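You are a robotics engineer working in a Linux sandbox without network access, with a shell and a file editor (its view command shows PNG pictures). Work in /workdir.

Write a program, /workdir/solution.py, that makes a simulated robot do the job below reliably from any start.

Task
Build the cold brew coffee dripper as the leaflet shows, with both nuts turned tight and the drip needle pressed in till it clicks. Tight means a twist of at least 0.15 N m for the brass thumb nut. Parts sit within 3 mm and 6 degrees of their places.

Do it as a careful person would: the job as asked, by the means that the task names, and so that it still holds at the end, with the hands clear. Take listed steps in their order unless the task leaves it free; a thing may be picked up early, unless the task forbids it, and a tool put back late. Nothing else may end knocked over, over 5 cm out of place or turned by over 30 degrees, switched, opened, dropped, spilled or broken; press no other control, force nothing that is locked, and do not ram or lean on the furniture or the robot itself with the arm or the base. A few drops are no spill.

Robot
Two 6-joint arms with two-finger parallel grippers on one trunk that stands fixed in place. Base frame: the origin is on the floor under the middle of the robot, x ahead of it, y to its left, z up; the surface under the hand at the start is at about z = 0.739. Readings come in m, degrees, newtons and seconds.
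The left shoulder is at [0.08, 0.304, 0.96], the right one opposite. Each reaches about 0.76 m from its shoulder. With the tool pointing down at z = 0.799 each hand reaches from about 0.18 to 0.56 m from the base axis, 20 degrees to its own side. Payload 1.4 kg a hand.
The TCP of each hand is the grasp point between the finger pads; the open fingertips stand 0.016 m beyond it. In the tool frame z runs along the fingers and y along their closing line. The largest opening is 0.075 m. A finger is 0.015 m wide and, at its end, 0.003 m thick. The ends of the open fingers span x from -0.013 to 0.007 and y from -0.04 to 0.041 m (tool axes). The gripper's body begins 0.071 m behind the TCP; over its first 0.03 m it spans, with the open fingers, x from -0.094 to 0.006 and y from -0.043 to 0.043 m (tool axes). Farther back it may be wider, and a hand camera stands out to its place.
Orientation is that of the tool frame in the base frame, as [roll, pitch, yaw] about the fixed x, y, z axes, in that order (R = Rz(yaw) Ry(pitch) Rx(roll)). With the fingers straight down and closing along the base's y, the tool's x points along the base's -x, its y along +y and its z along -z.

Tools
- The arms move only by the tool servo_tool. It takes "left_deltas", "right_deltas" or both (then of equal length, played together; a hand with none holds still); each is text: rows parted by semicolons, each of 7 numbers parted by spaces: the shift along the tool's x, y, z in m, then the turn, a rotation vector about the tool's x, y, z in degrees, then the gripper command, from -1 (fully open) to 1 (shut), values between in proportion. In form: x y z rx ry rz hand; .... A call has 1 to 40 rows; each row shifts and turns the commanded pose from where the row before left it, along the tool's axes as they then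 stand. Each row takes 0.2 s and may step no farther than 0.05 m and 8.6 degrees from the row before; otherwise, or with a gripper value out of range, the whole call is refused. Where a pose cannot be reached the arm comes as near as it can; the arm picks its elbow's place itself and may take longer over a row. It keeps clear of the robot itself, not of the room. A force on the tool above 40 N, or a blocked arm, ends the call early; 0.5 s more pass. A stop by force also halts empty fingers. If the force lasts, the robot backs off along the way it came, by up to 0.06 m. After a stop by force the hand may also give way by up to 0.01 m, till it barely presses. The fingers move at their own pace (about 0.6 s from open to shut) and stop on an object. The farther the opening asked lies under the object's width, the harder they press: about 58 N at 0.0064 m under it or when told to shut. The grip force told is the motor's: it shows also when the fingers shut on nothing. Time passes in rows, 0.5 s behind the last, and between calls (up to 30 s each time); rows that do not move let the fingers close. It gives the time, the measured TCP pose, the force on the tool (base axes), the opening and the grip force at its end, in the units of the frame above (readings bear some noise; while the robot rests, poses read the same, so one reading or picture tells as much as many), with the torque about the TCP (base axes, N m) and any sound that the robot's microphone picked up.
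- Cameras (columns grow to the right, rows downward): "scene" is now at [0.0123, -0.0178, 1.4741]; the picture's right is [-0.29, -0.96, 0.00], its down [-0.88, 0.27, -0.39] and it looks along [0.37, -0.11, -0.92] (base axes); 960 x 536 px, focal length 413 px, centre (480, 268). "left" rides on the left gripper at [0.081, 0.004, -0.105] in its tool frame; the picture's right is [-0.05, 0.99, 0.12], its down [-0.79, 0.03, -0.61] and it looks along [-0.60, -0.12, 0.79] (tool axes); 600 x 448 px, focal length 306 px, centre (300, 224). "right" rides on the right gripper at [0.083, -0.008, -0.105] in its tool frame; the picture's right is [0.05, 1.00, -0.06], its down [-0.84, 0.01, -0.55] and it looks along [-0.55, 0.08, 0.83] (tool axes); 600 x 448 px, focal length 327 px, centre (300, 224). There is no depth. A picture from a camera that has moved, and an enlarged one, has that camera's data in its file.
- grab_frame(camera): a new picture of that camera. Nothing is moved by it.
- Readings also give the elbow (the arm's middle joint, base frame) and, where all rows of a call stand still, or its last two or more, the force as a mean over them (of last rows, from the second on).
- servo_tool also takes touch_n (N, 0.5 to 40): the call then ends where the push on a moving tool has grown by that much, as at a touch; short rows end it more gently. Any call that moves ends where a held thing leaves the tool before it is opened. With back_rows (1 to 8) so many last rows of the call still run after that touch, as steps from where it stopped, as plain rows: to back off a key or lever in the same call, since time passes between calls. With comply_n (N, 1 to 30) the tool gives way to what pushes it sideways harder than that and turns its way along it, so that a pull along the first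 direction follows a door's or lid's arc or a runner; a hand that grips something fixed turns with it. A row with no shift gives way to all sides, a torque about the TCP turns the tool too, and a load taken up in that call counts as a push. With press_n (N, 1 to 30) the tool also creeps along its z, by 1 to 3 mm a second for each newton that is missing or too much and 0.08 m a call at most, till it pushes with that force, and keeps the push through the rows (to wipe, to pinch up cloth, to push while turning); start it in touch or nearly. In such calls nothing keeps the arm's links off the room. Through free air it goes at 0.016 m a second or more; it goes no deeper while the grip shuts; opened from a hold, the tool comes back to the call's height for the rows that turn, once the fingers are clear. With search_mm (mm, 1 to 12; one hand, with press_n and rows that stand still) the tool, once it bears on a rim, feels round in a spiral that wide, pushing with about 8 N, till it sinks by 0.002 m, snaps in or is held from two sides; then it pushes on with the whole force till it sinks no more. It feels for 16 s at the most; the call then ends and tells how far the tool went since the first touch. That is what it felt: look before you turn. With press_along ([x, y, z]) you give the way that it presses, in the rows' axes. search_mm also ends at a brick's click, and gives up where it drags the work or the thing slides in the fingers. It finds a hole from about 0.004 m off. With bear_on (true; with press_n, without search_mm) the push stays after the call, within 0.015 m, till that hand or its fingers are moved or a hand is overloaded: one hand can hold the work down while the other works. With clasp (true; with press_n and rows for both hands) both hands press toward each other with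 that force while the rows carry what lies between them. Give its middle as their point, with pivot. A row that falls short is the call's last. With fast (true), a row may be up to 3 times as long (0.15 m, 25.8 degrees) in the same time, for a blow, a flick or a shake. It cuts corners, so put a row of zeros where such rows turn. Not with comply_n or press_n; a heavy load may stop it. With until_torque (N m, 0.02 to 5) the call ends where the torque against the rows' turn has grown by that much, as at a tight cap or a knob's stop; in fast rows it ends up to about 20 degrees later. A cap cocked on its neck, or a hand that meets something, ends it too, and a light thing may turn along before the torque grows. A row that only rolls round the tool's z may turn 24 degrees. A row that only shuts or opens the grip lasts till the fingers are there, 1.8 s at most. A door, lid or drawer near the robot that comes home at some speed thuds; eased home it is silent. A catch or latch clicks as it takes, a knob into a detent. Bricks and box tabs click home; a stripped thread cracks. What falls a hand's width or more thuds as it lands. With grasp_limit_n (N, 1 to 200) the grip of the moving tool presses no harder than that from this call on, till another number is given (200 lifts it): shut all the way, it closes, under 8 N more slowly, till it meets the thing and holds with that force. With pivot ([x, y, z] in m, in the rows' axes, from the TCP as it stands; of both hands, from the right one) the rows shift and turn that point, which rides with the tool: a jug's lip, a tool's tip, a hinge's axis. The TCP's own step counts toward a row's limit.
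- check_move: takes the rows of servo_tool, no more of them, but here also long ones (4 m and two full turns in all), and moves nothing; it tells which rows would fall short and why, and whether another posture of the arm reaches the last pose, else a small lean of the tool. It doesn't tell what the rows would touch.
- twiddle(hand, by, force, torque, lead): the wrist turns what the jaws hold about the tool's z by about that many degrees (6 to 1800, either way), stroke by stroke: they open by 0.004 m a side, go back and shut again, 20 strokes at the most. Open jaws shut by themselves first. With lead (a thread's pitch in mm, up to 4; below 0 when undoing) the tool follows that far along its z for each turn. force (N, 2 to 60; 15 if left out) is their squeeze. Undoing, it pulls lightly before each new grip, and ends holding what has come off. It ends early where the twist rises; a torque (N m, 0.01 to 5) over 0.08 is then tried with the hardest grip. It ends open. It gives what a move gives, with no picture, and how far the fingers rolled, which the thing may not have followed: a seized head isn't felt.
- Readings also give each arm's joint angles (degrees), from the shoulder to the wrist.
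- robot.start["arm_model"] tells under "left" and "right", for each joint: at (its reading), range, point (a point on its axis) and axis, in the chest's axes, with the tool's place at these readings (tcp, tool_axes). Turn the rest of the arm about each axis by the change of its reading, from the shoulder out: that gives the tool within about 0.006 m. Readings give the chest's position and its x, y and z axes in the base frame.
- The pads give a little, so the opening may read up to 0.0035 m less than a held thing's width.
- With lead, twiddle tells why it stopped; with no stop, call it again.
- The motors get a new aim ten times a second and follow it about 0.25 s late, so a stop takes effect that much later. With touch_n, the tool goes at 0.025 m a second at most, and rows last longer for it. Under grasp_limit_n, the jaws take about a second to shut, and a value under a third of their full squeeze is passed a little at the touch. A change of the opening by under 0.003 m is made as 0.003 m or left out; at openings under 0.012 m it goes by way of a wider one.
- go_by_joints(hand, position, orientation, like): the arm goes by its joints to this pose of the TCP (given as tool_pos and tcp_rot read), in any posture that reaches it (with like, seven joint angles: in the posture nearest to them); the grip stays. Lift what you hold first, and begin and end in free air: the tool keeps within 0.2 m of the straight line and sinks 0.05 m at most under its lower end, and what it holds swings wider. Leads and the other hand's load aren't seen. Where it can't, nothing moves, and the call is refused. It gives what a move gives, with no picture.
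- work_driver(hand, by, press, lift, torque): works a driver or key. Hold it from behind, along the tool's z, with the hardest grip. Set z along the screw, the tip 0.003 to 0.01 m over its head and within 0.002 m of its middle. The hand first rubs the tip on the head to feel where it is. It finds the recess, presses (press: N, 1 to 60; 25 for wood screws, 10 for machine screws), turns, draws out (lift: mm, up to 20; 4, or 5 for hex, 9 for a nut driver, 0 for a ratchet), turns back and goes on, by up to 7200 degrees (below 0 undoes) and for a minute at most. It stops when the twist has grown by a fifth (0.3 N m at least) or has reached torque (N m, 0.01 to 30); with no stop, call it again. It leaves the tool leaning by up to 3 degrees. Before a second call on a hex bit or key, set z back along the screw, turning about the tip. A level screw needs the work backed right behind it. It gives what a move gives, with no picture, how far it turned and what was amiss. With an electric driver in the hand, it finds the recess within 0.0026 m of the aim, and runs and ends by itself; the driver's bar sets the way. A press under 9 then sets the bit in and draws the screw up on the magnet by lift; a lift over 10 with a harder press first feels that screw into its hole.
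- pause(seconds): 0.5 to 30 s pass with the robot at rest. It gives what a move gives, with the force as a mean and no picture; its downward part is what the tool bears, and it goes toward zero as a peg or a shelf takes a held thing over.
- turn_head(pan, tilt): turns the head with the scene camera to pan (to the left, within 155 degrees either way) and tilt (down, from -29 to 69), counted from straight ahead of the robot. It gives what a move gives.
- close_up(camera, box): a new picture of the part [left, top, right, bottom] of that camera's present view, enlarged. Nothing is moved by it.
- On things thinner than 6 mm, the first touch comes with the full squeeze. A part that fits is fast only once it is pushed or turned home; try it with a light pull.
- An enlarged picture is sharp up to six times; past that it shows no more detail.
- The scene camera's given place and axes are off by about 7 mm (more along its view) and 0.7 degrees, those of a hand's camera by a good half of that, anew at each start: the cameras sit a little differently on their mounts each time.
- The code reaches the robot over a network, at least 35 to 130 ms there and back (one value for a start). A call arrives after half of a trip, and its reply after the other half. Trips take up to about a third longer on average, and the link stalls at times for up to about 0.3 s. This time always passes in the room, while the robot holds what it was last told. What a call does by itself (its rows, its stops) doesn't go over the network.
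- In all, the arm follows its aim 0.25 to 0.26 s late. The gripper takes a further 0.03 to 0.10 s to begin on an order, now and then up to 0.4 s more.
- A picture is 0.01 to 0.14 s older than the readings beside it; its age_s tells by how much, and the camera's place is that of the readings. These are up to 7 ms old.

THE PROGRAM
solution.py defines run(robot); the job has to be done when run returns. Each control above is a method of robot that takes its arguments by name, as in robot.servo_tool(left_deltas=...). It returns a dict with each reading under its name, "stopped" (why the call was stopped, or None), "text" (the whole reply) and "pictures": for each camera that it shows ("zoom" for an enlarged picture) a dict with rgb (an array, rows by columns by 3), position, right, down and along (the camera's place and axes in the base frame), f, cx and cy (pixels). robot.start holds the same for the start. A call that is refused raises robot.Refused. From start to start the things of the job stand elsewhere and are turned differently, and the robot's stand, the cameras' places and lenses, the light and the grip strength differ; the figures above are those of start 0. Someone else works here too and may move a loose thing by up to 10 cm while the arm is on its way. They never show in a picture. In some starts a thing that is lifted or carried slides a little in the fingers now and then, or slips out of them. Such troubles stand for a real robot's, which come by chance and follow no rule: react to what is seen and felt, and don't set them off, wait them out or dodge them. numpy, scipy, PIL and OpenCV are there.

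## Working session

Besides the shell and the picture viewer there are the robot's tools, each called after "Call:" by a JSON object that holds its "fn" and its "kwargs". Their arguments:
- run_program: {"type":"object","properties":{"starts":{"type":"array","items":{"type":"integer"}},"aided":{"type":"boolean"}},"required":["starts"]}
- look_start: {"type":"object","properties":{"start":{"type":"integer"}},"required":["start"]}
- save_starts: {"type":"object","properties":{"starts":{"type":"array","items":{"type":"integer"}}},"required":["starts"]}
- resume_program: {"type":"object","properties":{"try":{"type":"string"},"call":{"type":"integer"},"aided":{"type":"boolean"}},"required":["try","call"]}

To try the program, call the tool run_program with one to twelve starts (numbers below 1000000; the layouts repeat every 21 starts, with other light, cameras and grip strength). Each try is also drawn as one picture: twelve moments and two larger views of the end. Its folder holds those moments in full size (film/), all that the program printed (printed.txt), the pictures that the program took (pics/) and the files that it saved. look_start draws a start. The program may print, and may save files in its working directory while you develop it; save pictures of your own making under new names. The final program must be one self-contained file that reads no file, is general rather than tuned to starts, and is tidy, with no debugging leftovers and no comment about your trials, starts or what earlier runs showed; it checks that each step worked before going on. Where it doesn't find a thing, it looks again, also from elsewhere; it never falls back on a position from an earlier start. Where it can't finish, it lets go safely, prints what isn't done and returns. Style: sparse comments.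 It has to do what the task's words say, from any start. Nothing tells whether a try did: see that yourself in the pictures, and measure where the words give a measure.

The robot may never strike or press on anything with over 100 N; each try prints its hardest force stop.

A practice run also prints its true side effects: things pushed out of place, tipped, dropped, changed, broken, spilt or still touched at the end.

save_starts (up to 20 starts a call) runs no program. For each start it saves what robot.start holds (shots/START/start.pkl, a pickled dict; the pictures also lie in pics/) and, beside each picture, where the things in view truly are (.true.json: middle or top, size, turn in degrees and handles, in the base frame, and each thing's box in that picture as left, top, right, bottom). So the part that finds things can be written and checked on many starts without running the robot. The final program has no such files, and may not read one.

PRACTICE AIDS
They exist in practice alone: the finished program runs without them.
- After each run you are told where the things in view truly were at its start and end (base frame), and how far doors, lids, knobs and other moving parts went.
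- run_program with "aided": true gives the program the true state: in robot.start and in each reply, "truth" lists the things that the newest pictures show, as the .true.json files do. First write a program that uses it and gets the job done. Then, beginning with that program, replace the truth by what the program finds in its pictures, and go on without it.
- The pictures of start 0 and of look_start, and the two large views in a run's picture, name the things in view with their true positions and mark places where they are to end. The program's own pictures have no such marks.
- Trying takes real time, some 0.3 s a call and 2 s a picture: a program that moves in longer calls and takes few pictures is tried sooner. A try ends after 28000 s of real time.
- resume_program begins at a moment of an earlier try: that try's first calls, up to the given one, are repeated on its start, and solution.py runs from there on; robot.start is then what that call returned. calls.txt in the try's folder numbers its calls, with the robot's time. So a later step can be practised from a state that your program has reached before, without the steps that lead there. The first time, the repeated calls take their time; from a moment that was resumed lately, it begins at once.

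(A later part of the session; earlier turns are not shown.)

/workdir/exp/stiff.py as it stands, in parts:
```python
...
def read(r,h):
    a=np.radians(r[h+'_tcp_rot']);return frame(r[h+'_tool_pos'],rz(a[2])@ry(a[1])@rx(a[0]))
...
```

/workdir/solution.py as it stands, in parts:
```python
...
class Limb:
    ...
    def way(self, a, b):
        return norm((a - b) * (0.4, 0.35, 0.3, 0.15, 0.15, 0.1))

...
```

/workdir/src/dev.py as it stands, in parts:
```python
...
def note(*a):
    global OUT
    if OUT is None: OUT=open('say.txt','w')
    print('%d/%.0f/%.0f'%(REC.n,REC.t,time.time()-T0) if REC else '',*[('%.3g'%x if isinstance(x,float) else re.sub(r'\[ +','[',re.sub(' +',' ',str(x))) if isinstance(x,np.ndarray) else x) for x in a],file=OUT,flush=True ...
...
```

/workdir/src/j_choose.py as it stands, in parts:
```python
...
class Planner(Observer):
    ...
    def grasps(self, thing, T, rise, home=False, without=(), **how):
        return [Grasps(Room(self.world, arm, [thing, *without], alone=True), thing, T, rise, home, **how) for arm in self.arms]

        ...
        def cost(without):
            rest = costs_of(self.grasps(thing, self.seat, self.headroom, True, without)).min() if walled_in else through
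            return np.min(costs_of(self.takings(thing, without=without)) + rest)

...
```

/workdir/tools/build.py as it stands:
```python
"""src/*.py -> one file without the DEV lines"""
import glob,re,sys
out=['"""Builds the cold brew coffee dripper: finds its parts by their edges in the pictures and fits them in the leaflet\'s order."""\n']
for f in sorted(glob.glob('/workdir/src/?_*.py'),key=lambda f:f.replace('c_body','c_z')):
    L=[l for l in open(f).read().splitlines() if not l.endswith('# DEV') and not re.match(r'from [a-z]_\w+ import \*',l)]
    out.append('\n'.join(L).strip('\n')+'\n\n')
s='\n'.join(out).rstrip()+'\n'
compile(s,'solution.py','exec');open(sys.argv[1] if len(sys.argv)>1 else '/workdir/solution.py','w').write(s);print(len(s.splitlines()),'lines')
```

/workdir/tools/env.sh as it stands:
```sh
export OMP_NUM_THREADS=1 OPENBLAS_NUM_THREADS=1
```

```bash
cd /workdir && cat src/h_arm.py src/i_sight.py | grep -v '# DEV$'
```

```text
from g_plan import *


# ---------------------------------------------------------------- moving

class Setback(Exception):
    """A step didn't go as planned and has to be begun again."""


class Stopped(Setback):
    """The robot ended a move early."""


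class Astray(Setback):
    """A thing isn't where it was thought to be."""


class Arm(Limb):
    """Moves by true poses, which it turns into the poses that have to be commanded."""

    FRICTION = np.array([0.05, 0.3, 0.12, 0.45, 0.45, 0.48]) * DEG
    LAG = np.array([0, 0, 0, 0.45, 0.45, 0.45])
    STIFFNESS = np.array([400, 400, 400, 10, 10, 10])

    def connect(self, call):
        self.call, self.opening, self.load, self.held_width = call, OPEN, None, 0.0
        self.command = self.read
        self.relax()

    def relax(self):
        """Takes the place where the arm has got to as the place where it is meant to be."""
        self.meant, self.sense, self.trim = within_reach(self.q), np.zeros(6), np.zeros(6)

    @property
    def aim(self):
        """The true posture that the present command stands for."""
        return self.meant + self.error(self.levers_at(self.meant))

    @property
    def parked(self):
        a = SIDE[self.name] * 65 * DEG
        return inverse(self.name, frame(shoulder(self.name) + 0.25 * heading(a) + UP * 0.05, tool_axes(a, 0)))

    def send(self, commands, **options):
        """Each command is a pose or a new opening of the fingers."""
        rows, now, stride = [], self.command, np.array([0.048, 8.3 * DEG]) * (3 if options.get('fast') else 1)
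        for T in commands:
            if np.isscalar(T):
                self.opening, T = T, now
            last, count = now, 1 + int(np.max(gap_between(now, T) / stride))
            for k in range(count):
                D = inv(now) @ blend(last, T, (k + 1) / count)
                shift, turn = D[:3, 3].round(4), (rotvec(D[:3, :3]) / DEG).round(2)
                now = now @ frame(shift, rot(turn * DEG))
                rows.append((' '.join(f'{value:.4f}' for value in (*shift, *turn, 1 - 2 * self.opening / OPEN)), now))
        for k in range(0, len(rows), 40):
            texts, poses = zip(*rows[k:k + 40])
            self.call('servo_tool', **{self.name + '_deltas': '; '.join(texts)}, **options)
            self.command = poses[-1]

    def stay(self):
        """Makes the place where the arm stands its command."""
        self.command = self.read
        self.relax()
        position, orientation, like = self.told
        with suppress(Setback):
            self.call('go_by_joints', hand=self.name, position=position, orientation=orientation, like=like)

    def follow(self, postures, opening=None, **options):
        """Goes through these true postures, one in each row, with each joint's command ahead by its friction and lag."""
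        aims = []
        for q in within_reach(self.angles_to_read(np.array(postures))):
            self.sense, self.meant = np.clip(self.sense + (q - self.meant) / (0.25 * DEG), -1, 1), q
            aims.append(q + self.sense * self.FRICTION + self.trim)
        aims += self.LAG * np.diff(aims, axis=0, append=aims[-1:])
        self.send([opening] * (opening is not None) + list(forward(self.name, np.clip(aims, JOINT_LOW, JOINT_HIGH))), **options)

    def travel(self, path):
        postures = []
        for a, b in zip(path, path[1:]):
            stretch = self.subdivide(np.array([a, b]), 0.032 if self.load else 0.042, 7.5 * DEG)
            postures += [(2 * a + stretch[1]) / 3, *(stretch[1:-1]), (stretch[-2] + 2 * b) / 3, b]
        self.trim = np.zeros(6)
        self.follow(postures + postures[-1:])

    def straight(self, start, *poses, step):
        """Postures from pose to pose, at most `step` apart."""
        way = []
        for A, B in zip((start,) + poses, poses):
            count = 1 + int(np.max(np.divide(gap_between(A, B), (step, 6 * DEG))))
            way += [blend(A, B, (k + 1) / count) for k in range(count)]
        return list(self.posture(np.array(way)))

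    def line(self, *poses, step=0.012, **options):
        postures = self.straight(self.tool(self.aim), *poses, step=step)
        self.follow(postures + postures[-1:], **options)

    def stroke(self, T, run_up=0.007 * UP):
        """Comes to T with every joint from one side. What that misses by repeats, and is allowed for from then on."""
        start = self.posture(shifted(T, run_up)) + np.array([0.35, 0, 0, 0, -0.7, 0.7]) * DEG
        postures = self.straight(self.tool(self.aim), self.tool(start), step=0.01)
        self.follow(postures + list(start + np.outer((0, 0.35, 0.65, 0.87, 1, 1), self.posture(T) - start)))

    def learn(self):
        self.trim = np.clip(self.trim + 0.8 * (self.meant - self.q), -1.5 * DEG, 1.5 * DEG)

    def settle(self, T, within, run_up=0.007 * UP):
        for k in range(4):
            self.stroke(T, run_up)
            miss = apply(self.pose(), TIPS) - apply(T, TIPS)
            if norm(miss) < within * (1 + k / 3):
                return
            if norm(miss) > 6 * MM:
                raise Setback("something is in the hand's way")
            self.learn()

    @contextmanager
    def way_back(self):
        """If the work inside fails, takes the hand straight back to where that began."""
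        start = self.tool(self.aim)
        try:
            yield
        except Setback:
            with suppress(Setback):
                self.ease()
                self.line(start, step=0.008)
            raise

    def jaws(self, opening, squeeze=200):
        self.send([opening], grasp_limit_n=squeeze)
        return self.gap

    def ease(self, *opening):
        """Takes the strain out of the joints, so that the hand doesn't jump when the fingers open."""
        self.relax()
        self.send([blend(self.command, self.read, 0.5), self.read, self.read, *opening])

    def wind_up(self, q, point):
        """How far the soft joints' commands must lead for each newton of straight downward push at a point."""
        _, points, axes = chain(self.name, q)
        return -np.cross(axes, point - points)[..., 2] / self.STIFFNESS

    def press(self, T, point, more):
        """Aims at T and pushes down on the point by so many newtons more."""
        q = self.posture(T)
        self.trim = self.trim + more * self.wind_up(q, point)
        self.trim[3:] += 0.5 * np.clip(self.meant - self.q, -DEG, DEG)[3:]
        self.follow([q] * 3)

    @property
    def twisting(self):
        """The clockwise torque on what is held: the mean of what the wrist's lag and the motors tell beyond friction."""
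        axes = chain(self.name, self.q)[2][4:, 2]
        by_lag = -axes @ ((self.meant + self.trim - self.q) * self.STIFFNESS)[4:] / (axes @ axes)
        return (by_lag + self.torque[2] - self.FRICTION[5] * self.STIFFNESS[5]) / 2
from h_arm import *


# ---------------------------------------------------------------- looking

LOOKOUTS = np.array([(4, 7, 91, 81, 0, -9), (-8, -10, 107, 66, -12, -35), (-22, 49, 27, 72, 0, 0), (-46, 1, 97, 78, 3, 41)])


class Observer:
    """Keeps the world's belief in step with what the cameras show."""

    def __init__(self, robot):
        self.robot, self.world = robot, World(robot.start, Arm)
        self.arms = list(self.world.arms.values())
        self.views = {name: Picture(data, name) for name, data in robot.start['pictures'].items()}
        self.heard, self.setbacks = '', 0
        for arm in self.arms:
            arm.connect(self.call)

    def call(self, tool, **arguments):
        try:
            reply = getattr(self.robot, tool)(**arguments)
        except self.robot.Refused as refusal:
            raise Setback(f'the robot refused {tool}: {refusal}') from refusal
        self.heard += str(reply.get('heard', ''))
        if 'left_tool_pos' in reply:
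            for arm in self.arms:
                arm.take_readings(reply)
        if tool == 'servo_tool' and (reply['stopped'] or 'out of reach' in reply['text']):
            for arm in self.arms:
                arm.berth += 5 * MM * (f'{arm.name} hand out of reach' in reply['text'])
                arm.stay()
            raise Stopped(reply['stopped'] or 'the arm fell short')
        return reply

    def whole(self, camera):
        self.raw = self.call('grab_frame', camera=camera)['pictures'][camera]
        self.views[camera] = Picture(self.raw, camera)
        return self.views[camera]

    def close_up(self, camera, points):
        """An enlarged picture of these points."""
        view, arm = self.views[camera], self.world.arms.get(camera)
        P = apply(inv(arm.pose() @ arm.mount if arm else self.world.camera(view)), points)
        uv = np.clip(view.project(P), 0, view.size)
        half = view.size / 2 * np.clip(np.max((np.ptp(uv, axis=0) + 30) / view.size), 0.4 if arm else 0.2, 1)
        if half[0] > 0.42 * view.size[0]:
            return self.whole(camera)
        middle = np.clip((uv.min(0) + uv.max(0)) / 2, half, view.size - half)
        box = [float(value) for value in (*(middle - half), *(middle + half))]
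        return Picture(self.call('close_up', camera=camera, box=box)['pictures']['zoom'], camera)

    def mosaic(self):
        """The whole table, from enlarged parts of the scene camera's view."""
        view = self.whole('scene')
        near = view.project(apply(inv(view.told), (0.16, 0, self.world.table)))[1]
        half, tiles = view.size / 6, []
        for row in (1, 2.85):
            for column in (-1.88, 0, 1.88):
                middle = np.clip((view.size[0] / 2 + column * half[0], near - row * half[1]), half, view.size - half)
                box = [float(value) for value in (*(middle - half), *(middle + half))]
                tiles.append(self.call('close_up', camera='scene', box=box)['pictures']['zoom'])
        return Picture(stitch(self.raw, tiles), 'scene')

    def pictures(self, arm, points):
        """Close-ups from the arm's camera and, unless the points are hidden from it, from the scene camera."""
        scene = self.views['scene']
        seen = unhidden(apply(inv(self.world.camera(scene)), evenly(points, 60)), self.world.blockers(scene, self.world.things))
        return [self.close_up(camera, points) for camera in (arm.name, 'scene')[:1 + (seen.mean() > 0.1)]]

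    def sight(self, pictures, things, *doubts, least=0.55, toll=0.03):
        """Fits the things to the pictures; each doubt tells how far some things may have shifted."""
        world, tried = self.world, []
        before = world.belief.P.copy()
        for k, doubt in enumerate(({}, *doubts)):
            world.belief.P = before.copy()
            for thing, sigma in doubt.items():
                thing.loosen(sigma)
            fit = world.fit(pictures, things)
            expected = 8 + sum(len(t.support) * CLARITY.get(things[t.index].kind, 1) for t in fit.traces)
            tried.append((np.prod(fit.support()) / expected - toll * k, fit, world.belief.P))
            if tried[-1][0] > 0.74 - 0.08 * k and fit.x @ fit.x < 12 + 20 * k:
                break
        mark, fit, world.belief.P = max(tried, key=lambda row: row[0])
        if mark < least - 0.03 * min(self.setbacks, 5):
            world.belief.P = before
            return False
        world.accept(fit)
        return True

    def go(self, arm, goal, opening=None):
        """Takes the arm to a posture, round whatever is in the way."""
        gap = arm.gap if opening is None else max(arm.gap, opening)
        load = np.zeros((0, 4))
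        if arm.load:
            load = with_radii(apply(inv(arm.pose()) @ arm.load.place(), evenly(arm.load.shape.skin, 90)), 1 * MM)
        path = Room(self.world, arm).route(arm.aim, goal, gap, load)
        if path is None:
            raise Setback('there is no free way for the arm')
        arm.opening = arm.opening if opening is None else opening
        arm.travel(path)

    def park(self, *arms):
        for arm in arms:
            if np.abs(arm.aim - arm.parked).max() > 0.2:
                self.go(arm, arm.parked, None if arm.load else OPEN)

    def look_around(self, arm, stray=0):
        """Looks over the table from several postures, which also tells the arm's joint errors."""
        world, side = self.world, SIDE[arm.name]
        for q in LOOKOUTS * (side, 1, 1, 1, 1, side):
            q = (q + world.rng.normal(0, stray, 6) * (1, 0, 0, 0, 0, 1) - world.rng.uniform(0, stray) * np.eye(6)[3]) * DEG
            if arm.leeway(q) < 0 or Room(world, arm).clearance(q, OPEN) < 0.025:
                continue
            self.go(arm, q)
            picture = self.whole(arm.name)
            back = inv(world.camera(picture))
            seen = [t for t in world.known() if t.kind not in (*FITTINGS, *GLASS) and picture.shows(apply(back, t.middle), 25)]
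            seen = sorted(seen, key=lambda t: -t.shape.reach / norm(apply(back, t.middle)))[:8]
            if seen:
                self.sight([picture], seen, {}, {})
            if len(world.known()) < len(world.things):
                Finder(world, picture).find_lost()
        self.park(arm)

    def survey(self):
        world = self.world
        for arm in self.arms:
            world.fit_fingers(self.views[arm.name])
            arm.travel([arm.aim, arm.parked])
        self.call('turn_head', pan=0, tilt=56)
        self.call('pause', seconds=0.5)
        finder = Finder(world, self.mosaic())
        finder.find_lost()
        for arm in self.arms:
            self.look_around(arm)
        finder.find_lost(lenient=True)
        unseen = [t for t in world.things if t.lost and t.kind not in FITTINGS]
        for thing in unseen:
            thing.lose()
        if unseen:
            self.search()
        world.belief.loosen(SCALE, 0.008)

    def search(self):
        """Looks over the table from the head and, while a part is missing, with the hands' cameras."""
        def missing():
            return {t.kind for t in self.world.things if t.lost and t.astray}

        self.park(*self.arms)
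        finder = Finder(self.world, self.mosaic())
        finder.review()
        for arm in self.arms:
            if missing() and not arm.load:
                self.look_around(arm, min(6 * self.setbacks + 4, 22))
        finder.find_lost(lenient=True, kinds=missing())
```

```bash
cd /workdir && cat src/j_choose.py; grep -n "getattr" solution.py
```

```text
from i_sight import *


# ---------------------------------------------------------------- choosing what to move where

LIFT, PLAY = 0.016, 0.6 * MM
RATTLED = spread(0.6, 0.2, 0.25, 0.7)
SLENDER = ('long', 'needle')


def costs_of(grasps):
    return np.array([g.cost for g in grasps])


def outward(p):
    return bearing('left' if p[1] > 0 else 'right', p)


class Tower:
    """The posts and what they carry. Each storey can tip, shear and twist in the play of its posts."""

    STOREYS = (('long', 26, 145), ('short', 155, 225))

    def __init__(self, base):
        self.base, self.belief = base, base.world.belief

    @property
    def parts(self):
        parts = [t for t in self.base.world.things if t.parent is self.base and t.kind not in ('cup', 'beaker', 'funnel')]
        return sorted(parts, key=lambda t: -t.local[2, 3])

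    @property
    def top_shelf(self):
        return next(t for t in self.parts if t.kind == 'shelf')

    @property
    def leans(self):
        return any(norm(self.belief.x[t.own[:2]]) > 6 * MM for t in self.parts if t.kind == 'shelf')

    def loosen(self, sigma):
        for posts, foot, top in self.STOREYS:
            ways = np.zeros((3, len(self.belief.x)))
            for part in self.parts:
                x, _, z = part.local[:3, 3] / MM
                if part.kind == posts:
                    moves = [(0, foot - z, 0, 1, 0, 0), (z - foot, 0, 0, 0, 1, 0), (0, 0, 0, x / (foot - top), 0, 0.5)]
                elif z > top - 20:
                    moves = [(0, foot - z, 0, 1, 0, 0), (top - foot, 0, 0, 0, 0, 0), (0, x, 0, 0, 0, 1)]
                else:
                    continue
                ways[:, part.own] = moves * np.repeat((MM, 1), 3) @ np.kron(np.eye(2), part.local[:3, :3])
            self.belief.P += (ways.T * np.square(sigma)) @ ways

    def knit(self, part, mate, step):
        """Takes in that two parts stay together where the one fits the other."""
        joint = np.array([(step.x or mate.local[0, 3] / MM * (len(step.on) == 2)), 0, step.z + step.snug / 2]) * MM

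        def miss(x):
            point = apply(self.base.place(x), joint)
            return np.subtract(*[apply(t.pose(x) @ inv(t.nominal(x)), point) if t.parent else point for t in (part, mate)])[:2] / PLAY

        min(part, mate, key=lambda t: t.shape.reach).loosen(RATTLED * max(0.2, norm(miss(self.belief.x)) - 1.5))
        self.belief.impose(miss, np.r_[part.own, mate.own])

    def straighten(self):
        for part in self.parts:
            self.belief.fade(part.own, spread(0.5, 0.2, 0.2, 1))
        self.loosen(np.full(3, 0.4 * DEG))


class Planner(Observer):
    def __init__(self, robot):
        super().__init__(robot)
        self.base, self.built = self.world.one('base'), []
        self.tower = Tower(self.base)

    @property
    def step(self):
        return STEPS[len(self.built)]

    def mates_of(self, step):
        return [self.built[k] for k in step.on] or [self.base]

    @property
    def mates(self):
        return self.mates_of(self.step)

    @property
    def seat(self):
        """Where the part of this step belongs, going by the parts that take it."""
        step, mates = self.step, self.mates
        T = self.base.pose() @ frame(np.array([step.x, 0, step.z]) * MM * self.world.scale)
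        if step.on:
            tops = [apply(t.place(), UP * t.shape.height) for t in mates]
            T[:2, 3] = np.mean(tops, 0)[:2]
            if len(mates) == 2:
                T[:3, :3] = rz(np.arctan2(*(tops[1] - tops[0])[1::-1]))
            elif step.kind == 'short':
                T[:3, :3] = rz(yaw_of(mates[0].pose()))
        return T

    @property
    def headroom(self):
        return (self.step.entry * self.world.scale + 14) * MM

    def offset(self, thing):
        """How far the part is from the seat, in mm at nominal size."""
        return (thing.position - self.seat[:3, 3]) / MM / self.world.scale

    def grasps(self, thing, T, rise, home=False, without=(), **how):
        return [Grasps(Room(self.world, arm, [thing, *without], alone=True), thing, T, rise, home, **how) for arm in self.arms]

    def takings(self, thing, **how):
        rise = self.headroom if thing.parent else {'long': 0.024, 'needle': 0.026}.get(thing.kind, LIFT)
        return self.grasps(thing, thing.pose(), rise, **how)

    def free_spots(self, thing, radius, elbow_room):
        """Places on the table, the handiest first."""
        world = self.world
        grid = grid_over([(0.26, -0.56), (0.54, 0.56)], 0.035) + UP * world.table
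        free = Room(world, self.arms[0], [thing], alone=True).gaps(with_radii(grid + UP * 0.012, 0.0), 0.2)
        free = np.minimum(free, world.inside_table(grid)) - radius
        appeal = np.minimum(free, elbow_room) - 0.15 * np.linalg.norm(grid[:, :2] - (0.38, 0), axis=1) - (free < 0.012)
        while appeal.max() > -0.5:
            spot = grid[np.argmax(appeal)]
            appeal[np.linalg.norm(grid - spot, axis=1) < 0.08] = -1
            yield spot

    def stands(self, thing, elbow_room=0.06):
        """Poses in which a part stands firmly on the table."""
        stances = [] if thing.kind in SLENDER else turns(frame(), SYMMETRY.get(thing.kind, 0.1), 46 * DEG)
        return islice((shifted(T, p) for p in self.free_spots(thing, thing.shape.radius, elbow_room) for T in stances), 12)

    def beds(self, thing):
        """Poses in which a part can be laid on its side; one that is upside down is left to tip the last bit by itself."""
        short = thing.pose()[2, 2] < -0.8
        for stance in toppled(thing.kind, self.world.scale)[:1]:
            stance = raised(stance, 2 * MM * short) @ frame(R=ry(10 * DEG * short))
            for p in islice(self.free_spots(thing, thing.shape.reach, 0.06), 3):
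                yield from (shifted(T, p) for T in turns(frame(R=rz(outward(p))) @ stance, 2 * np.pi, 61 * DEG))

    def on_edge(self, thing, T):
        """The part tipped away from the robot, but only so far that it rocks back to T when let go."""
        shape, a = thing.shape, outward(T[:3, 3])
        foot = np.max(shape.corners[shape.corners[:, 2] < SLACK] @ T[:3, :3].T @ heading(a))
        edge, tip = T[:3, 3] + foot * heading(a), min(np.arctan(foot / shape.skin[:, 2].mean()) / 2, 24 * DEG)
        return swung(T, rot(tip * heading(a + np.pi / 2)), edge)

    def stops(self, thing):
        """The grasps at the seat and at places on the way, each with what it costs to go on from there."""
        leavings = self.grasps(thing, self.seat, self.headroom, True)
        through = costs_of(leavings)
        yield leavings, 0
        for T in (*self.stands(thing), *(self.beds(thing) if thing.fallen else ())):
            ways = [self.grasps(thing, T, LIFT)]
            onward = np.min(costs_of(ways[0]) + through) + 2
            if thing.fallen and T[2, 2] > 0.5:
                ways.append(self.grasps(thing, self.on_edge(thing, T), LIFT))
            for leavings in ways:
                through = np.minimum(through, costs_of(leavings) + onward)
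                yield leavings, onward

    def plan(self, takings, stops):
        """The cheapest way to bring one of the things to one of the stops: the thing and its two grasps."""
        best, enough = (np.inf,), min(g.cost.min() for pair in takings.values() for g in pair)
        for rank, (leavings, onward) in enumerate(stops if np.isfinite(enough) else ()):
            for thing in takings:
                for taking, leaving in zip(takings[thing], leavings):
                    whim = self.world.rng.uniform(0, 1.5 * max(0, self.setbacks - 1), len(taking.cost))
                    cost = taking.cost + leaving.cost + onward + whim
                    k = np.argmin(cost)
                    if cost[k] < best[0]:
                        best = (cost[k], thing, taking.best[k], leaving.best[k])
            enough += 1 if rank else 6 + min(12, *(g.cost.min() for g in leavings))
            if best[0] <= enough:
                break
        note('plan', list(takings)[0].kind, best[0], *([best[2].arm.name, (best[2].arm.posture(best[2].tool) / DEG).round(), 'lean', np.arccos(-best[2].tool[2, 2]) / DEG, np.arccos(-best[3].tool[2, 2]) / DEG, 'home' if best[3].home else best[3].part[:3, 2:].T.ravel()] if len(best) > 1 else []))  # DEV
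        return best[1:]

    def plan_pinch(self, thing):
        """A plan to bring a hollow part nearer by its rim, which reaches farther than a grasp across it."""
        if thing.kind not in HOLLOW:
            return ()
        pinches, room = rim_pinches(thing.kind, self.world.scale), Room(self.world, self.arms[0], [thing], alone=True)
        takings, holds = self.takings(thing, holds=pinches, width=RIM), np.array([squared(T) for T in pinches])
        for taking, (k, hold) in product(takings, enumerate(holds)):
            tipped = apply(taking.best[k].tool @ inv(hold), thing.shape.skin * self.world.scale)
            taking.cost[k] += 0 if room.gaps(with_radii(tipped, 3 * MM)).min() > 0 else np.inf
        return self.plan({thing: takings}, ((self.grasps(thing, T, LIFT, holds=holds, width=RIM), 0) for T in self.stands(thing)))

    def plan_shift(self, thing):
        """A plan to move a toppled part to a handier place, held wherever the fingers can get at it."""
        if not thing.fallen:
            return ()
        places = [(leavings[0].pose, onward) for leavings, onward in self.stops(thing) if 0 < onward < np.inf]
        for width, holds in odd_holds(thing.kind, self.world.scale):
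            grasps = partial(self.grasps, thing, rise=LIFT, holds=holds, width=width)
            plan = self.plan({thing: grasps(thing.pose())}, ((grasps(T), onward) for T, onward in places))
            if plan:
                return plan
        return ()

    def plan_room(self, thing):
        """A plan to set aside a part that keeps the hands from this one or from its seat."""
        def cost(without):
            rest = costs_of(self.grasps(thing, self.seat, self.headroom, True, without)).min() if walled_in else through
            return np.min(costs_of(self.takings(thing, without=without)) + rest)

        through = np.min([costs_of(leavings) + onward for leavings, onward in self.stops(thing)], 0)
        walled_in = np.isinf(through.min())
        spot = self.seat[:3, 3] if walled_in else thing.middle
        others = [t for t in self.world.loose() if t.kind not in (*FITTINGS, *SLENDER) and t is not thing]
        others = sorted(others, key=lambda t: norm((t.middle - spot)[:2]) - t.shape.height / 2)[:5]
        for count in (1, 2, 3):
            groups = {group: cost(group) for group in combinations(others, count)}
            for other in dict.fromkeys(t for group in sorted(groups, key=groups.get) if groups[group] < 50 for t in group):
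                plan = self.plan({other: self.takings(other)}, ((self.grasps(other, T, LIFT), 0) for T in self.stands(other, 0.13)))
                if plan:
                    return plan
        return ()

    def plan_drag(self, thing, count=5000):
        """An arm, the pose in which its shut fingers bear on a low part, and the way along which they draw it."""
        world, rng, skin = self.world, self.world.rng, apply(thing.place(), thing.shape.skin)
        found = [(np.inf,)]
        for arm in self.arms if thing.fallen or thing.shape.height < 1.4 * thing.shape.radius else ():
            room, out = Room(world, arm, [thing], alone=True), bearing(arm.name, thing.middle)
            axes = tool_axes(rng.normal(out, 0.3, count), rng.uniform(0, 1.2, count)) @ rz(rng.integers(-1, 2, count) * np.pi / 2)
            tools = frame(rng.choice(skin, count) + rng.normal(0, 5 * MM, (count, 3)), axes) @ frame(-TIPS)
            tools = tools[arm.leeway(arm.posture(raised(tools, 0.02))) > 2 * DEG]
            tools = tools[arm.leeway(arm.posture(tools)) > 2 * DEG]

            def depth(poses):
                return -room.only(thing, thing.pose()).gaps(moved_balls(poses, hand_balls(0))).min(-1, initial=1)

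            tools = tools[np.maximum(depth(raised(tools, 4 * MM)), depth(raised(tools, 12 * MM))) < 0][:500]
            for way in 0.045 * rz(out + np.arange(12) * np.pi / 6)[..., 0]:
                free = [room.gaps(with_radii(skin + t * way, 0.0)).min() for t in (0, 0.3, 0.6, 1)]
                if min(free[1:]) < min(free[0] - MM, 0) or world.inside_table(thing.middle + way) < 0.08:
                    continue
                bite = np.minimum([depth(shifted(tools, t * way)) for t in (0.1, 0.17)], 5 * MM).mean(0)
                q = arm.posture(np.array([shifted(tools[bite > 2.5 * MM], t * way) for t in (0, 0.5, 1)]))
                usable = np.all((arm.leeway(q) > 2 * DEG) & (room.clearance(q, 0) > 3 * MM), 0)
                remote = abs(norm((thing.middle + way - shoulder(arm.name))[:2]) - 0.36) - min(free[-1], 0.025)
                found += [(remote - 8 * b, arm, T, way) for b, T in zip(bite[bite > 2.5 * MM][usable], arm.tool(q[0, usable]))]
        note('drag', thing.kind, len(found))  # DEV
        return min(found, key=lambda row: row[0])[1:]

    def plan_righting(self):
        """A part and a grasp by which a free hand can bring the leaning tower upright."""
        parts = self.tower.parts
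        for thing in [t for t in parts if t in self.built and t.kind not in ('filter', 'nut', 'needle')]:
            takings = self.grasps(thing, thing.pose(), 0)
            for arm, taking in zip(self.arms, takings):
                taking.cost += np.inf if arm.load else 0
            plan = self.plan({thing: takings}, [(self.grasps(thing, thing.nominal(), 0, without=parts), 0)])
            if plan:
                return plan[:2]
        return ()

    def plan_leaving(self, arm, reluctance):
        """How the held part can be left as it now sits in the fingers: in its seat, or else on the table."""
        thing, room = arm.load, Room(self.world, arm, alone=True)
        as_held = partial(Grasps, room, thing, holds=np.array([inv(thing.pose()) @ arm.pose()]), width=arm.held_width)
        ways = [(6 + k / 2, as_held(T, LIFT)) for k, T in enumerate(self.stands(thing))]
        ways += [(14, as_held(self.on_edge(thing, T), LIFT)) for T in self.stands(thing)]
        ways += [(18, as_held(T, LIFT)) for T in self.beds(thing)]
        if thing.kind == self.step.kind and not self.base.lost:
            ways.append((reluctance + 20 * self.tower.leans, as_held(self.seat, self.headroom, True)))
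        if not any(np.isfinite(grasps.cost[0]) for _, grasps in ways):
            raise Setback(f'there is no way to put the {thing.kind} down')
        extra, grasps = min(ways, key=lambda way: way[0] + way[1].cost[0])
        note('leaving', thing.kind, extra + grasps.cost[0], grasps.best[0].home)  # DEV
        return grasps.best[0]
1464:                getattr(self, 'find_' + thing.kind, self.find_part)(thing)
1862:            reply = getattr(self.robot, tool)(**arguments)
```

```bash
cd /workdir && . tools/env.sh && python - <<'E'
s=open('src/j_choose.py').read()
old='''        extra, grasps = min(ways, key=lambda way: way[0] + way[1].cost[0])
        note('leaving', thing.kind, extra + grasps.cost[0], grasps.best[0].home)  # DEV
'''
new='''        grasps = min(ways, key=lambda way: way[0] + way[1].cost[0])[1]
        note('leaving', thing.kind, grasps.cost[0], grasps.best[0].home)  # DEV
'''
if old in s: open('src/j_choose.py','w').write(s.replace(old,new))
print(old in s, new in open('src/j_choose.py').read())
E
python tools/build.py && python -c "import solution; print(solution.run)" && cp solution.py exp/clean_056.py && diff exp/clean_053.py solution.py | cut -c1-170
```

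```text
True True
2780 lines
<function run at 0x7faea1e8e020>
171a172,176
> def within_reach(q):
>     """The posture with the hand drawn toward the shoulder as far as it takes to keep the elbow bent."""
>     return q + np.maximum(JOINT_LOW[2] + 4 * DEG - q[..., 2:3], 0) * (0, -0.49, 1, -0.51, 0, 0)
> 
> 
933c938
<         self.pivot, self.astray = np.eye(4), False
---
>         self.pivot, self.astray, self.misses = np.eye(4), False, []
945a951,955
>     def misses_at(self, T):
>         """How often a hand has gone for such a thing at this pose in vain."""
>         ends = np.outer((0, self.shape.height + self.shape.radius), UP)
>         return sum(np.abs(apply(T - miss, ends)).max() < 0.012 for twin in self.world.all(self.kind) for miss in twin.misses)
> 
1139a1150
> LOOKALIKE = {'dish': 'funnel', 'funnel': 'dish'}
1243c1254,1255
<             self.maps[kind] = own / (own + 3 * self.bare + 0.03)
---
>             rival = self.density(self.hues, *HUES[LOOKALIKE[kind]]) if kind in LOOKALIKE else 0
>             self.maps[kind] = own / (own + 3 * self.bare + 0.4 * rival + 0.03)
1316c1328
<         """Fits the thing. Its mark counts edges and colour where nothing else explains them."""
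---
>         """Fits the thing. Edges and colour count for it where nothing else explains them, and a wrong colour against it."""
1321,1324c1333,1337
<         shown = self.picture.shows(P) & self.lookup(self.free, P)
<         tint = 0.6 if HUES[thing.kind] is PINE else self.lookup(self.likeness(thing.kind), P[shown]).sum() / (shown.sum() + 1)
<         fit.shown = shown.mean()
<         return support.sum() / (len(support) + 6) + 0.5 * min(tint, 0.7) - 0.6 * max(0, 0.45 - fit.shown), fit
---
>         inside, free = self.picture.shows(P), self.lookup(self.free, P)
>         likeness = np.full(len(P), 0.6) if HUES[thing.kind] is PINE else self.lookup(self.likeness(thing.kind), P)
>         tint, fit.shown = likeness[inside & free].sum() / (np.sum(inside & free) + 1), np.mean(inside & free)
>         wrong = np.mean(inside & ~free & (likeness < 0.1) & unhidden(P, fit.views[0][1])) * (thing.kind not in GLASS)
>         return support.sum() / (len(support) + 6) + 0.5 * (min(tint, 0.7) - wrong) - 0.6 * max(0, 0.45 - fit.shown), fit
1357c1370,1371
<         return mark - handicap - thing.remoteness(thing.middle), fit, T, sigma
---
>         handicap += thing.remoteness(thing.middle) + 0.04 * min(thing.misses_at(thing.pose(self.world.outcome(fit))), 3)
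>         return mark - handicap, fit, T, sigma
1453,1454c1467,1468
<         """Looks for what is lost and for what no longer shows where it was."""
<         gone = []
---
>         """Looks for what is lost, what no longer shows where it was and what may have been taken for something else."""
>         gone, mistaken = [], {HUES[t.kind] for t in self.world.things if t.lost and len(t.misses) > 1}
1458c1472
<             gone += [thing] * bool(fit.shown > 0.5 and mark < LEAST_MARK.get(thing.kind, 1.0) - 0.2)
---
>             gone += [thing] * bool(fit.shown > 0.5 and (mark < LEAST_MARK.get(thing.kind, 1.0) - 0.2 or HUES[thing.kind] in mistaken))
1704c1718
<         self.meant, self.sense, self.trim = self.q, np.zeros(6), np.zeros(6)
---
>         self.meant, self.sense, self.trim = within_reach(self.q), np.zeros(6), np.zeros(6)
1744c1758
<         for q in self.angles_to_read(np.array(postures)):
---
>         for q in within_reach(self.angles_to_read(np.array(postures))):
2251c2265
<         extra, grasps = min(ways, key=lambda way: way[0] + way[1].cost[0])
---
>         grasps = min(ways, key=lambda way: way[0] + way[1].cost[0])[1]
2408a2423
>             thing.misses.append(thing.pose())
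2482,2483c2497,2500
<         foot, askew = thing.position, wrap(yaw_of(flat) - yaw_of(thing.pose()), np.pi / 2)
<         start = swung(arm.tool(arm.aim), rz(0.7 * askew * (thing.kind in SYMMETRY)), foot)
---
>         foot, askew = thing.position, wrap(yaw_of(flat) - yaw_of(thing.pose()), np.pi / 2) * (thing.kind in SYMMETRY)
>         starts = np.array([swung(arm.tool(arm.aim), rz(share * askew), foot) for share in (0.7, 0.5, 0.3, 0)])
>         q = arm.posture(starts[:-1])
>         start = starts[np.argmax([*(np.minimum(arm.leeway(q), Room(self.world, arm).clearance(q, arm.gap)) > 0), True])]
```

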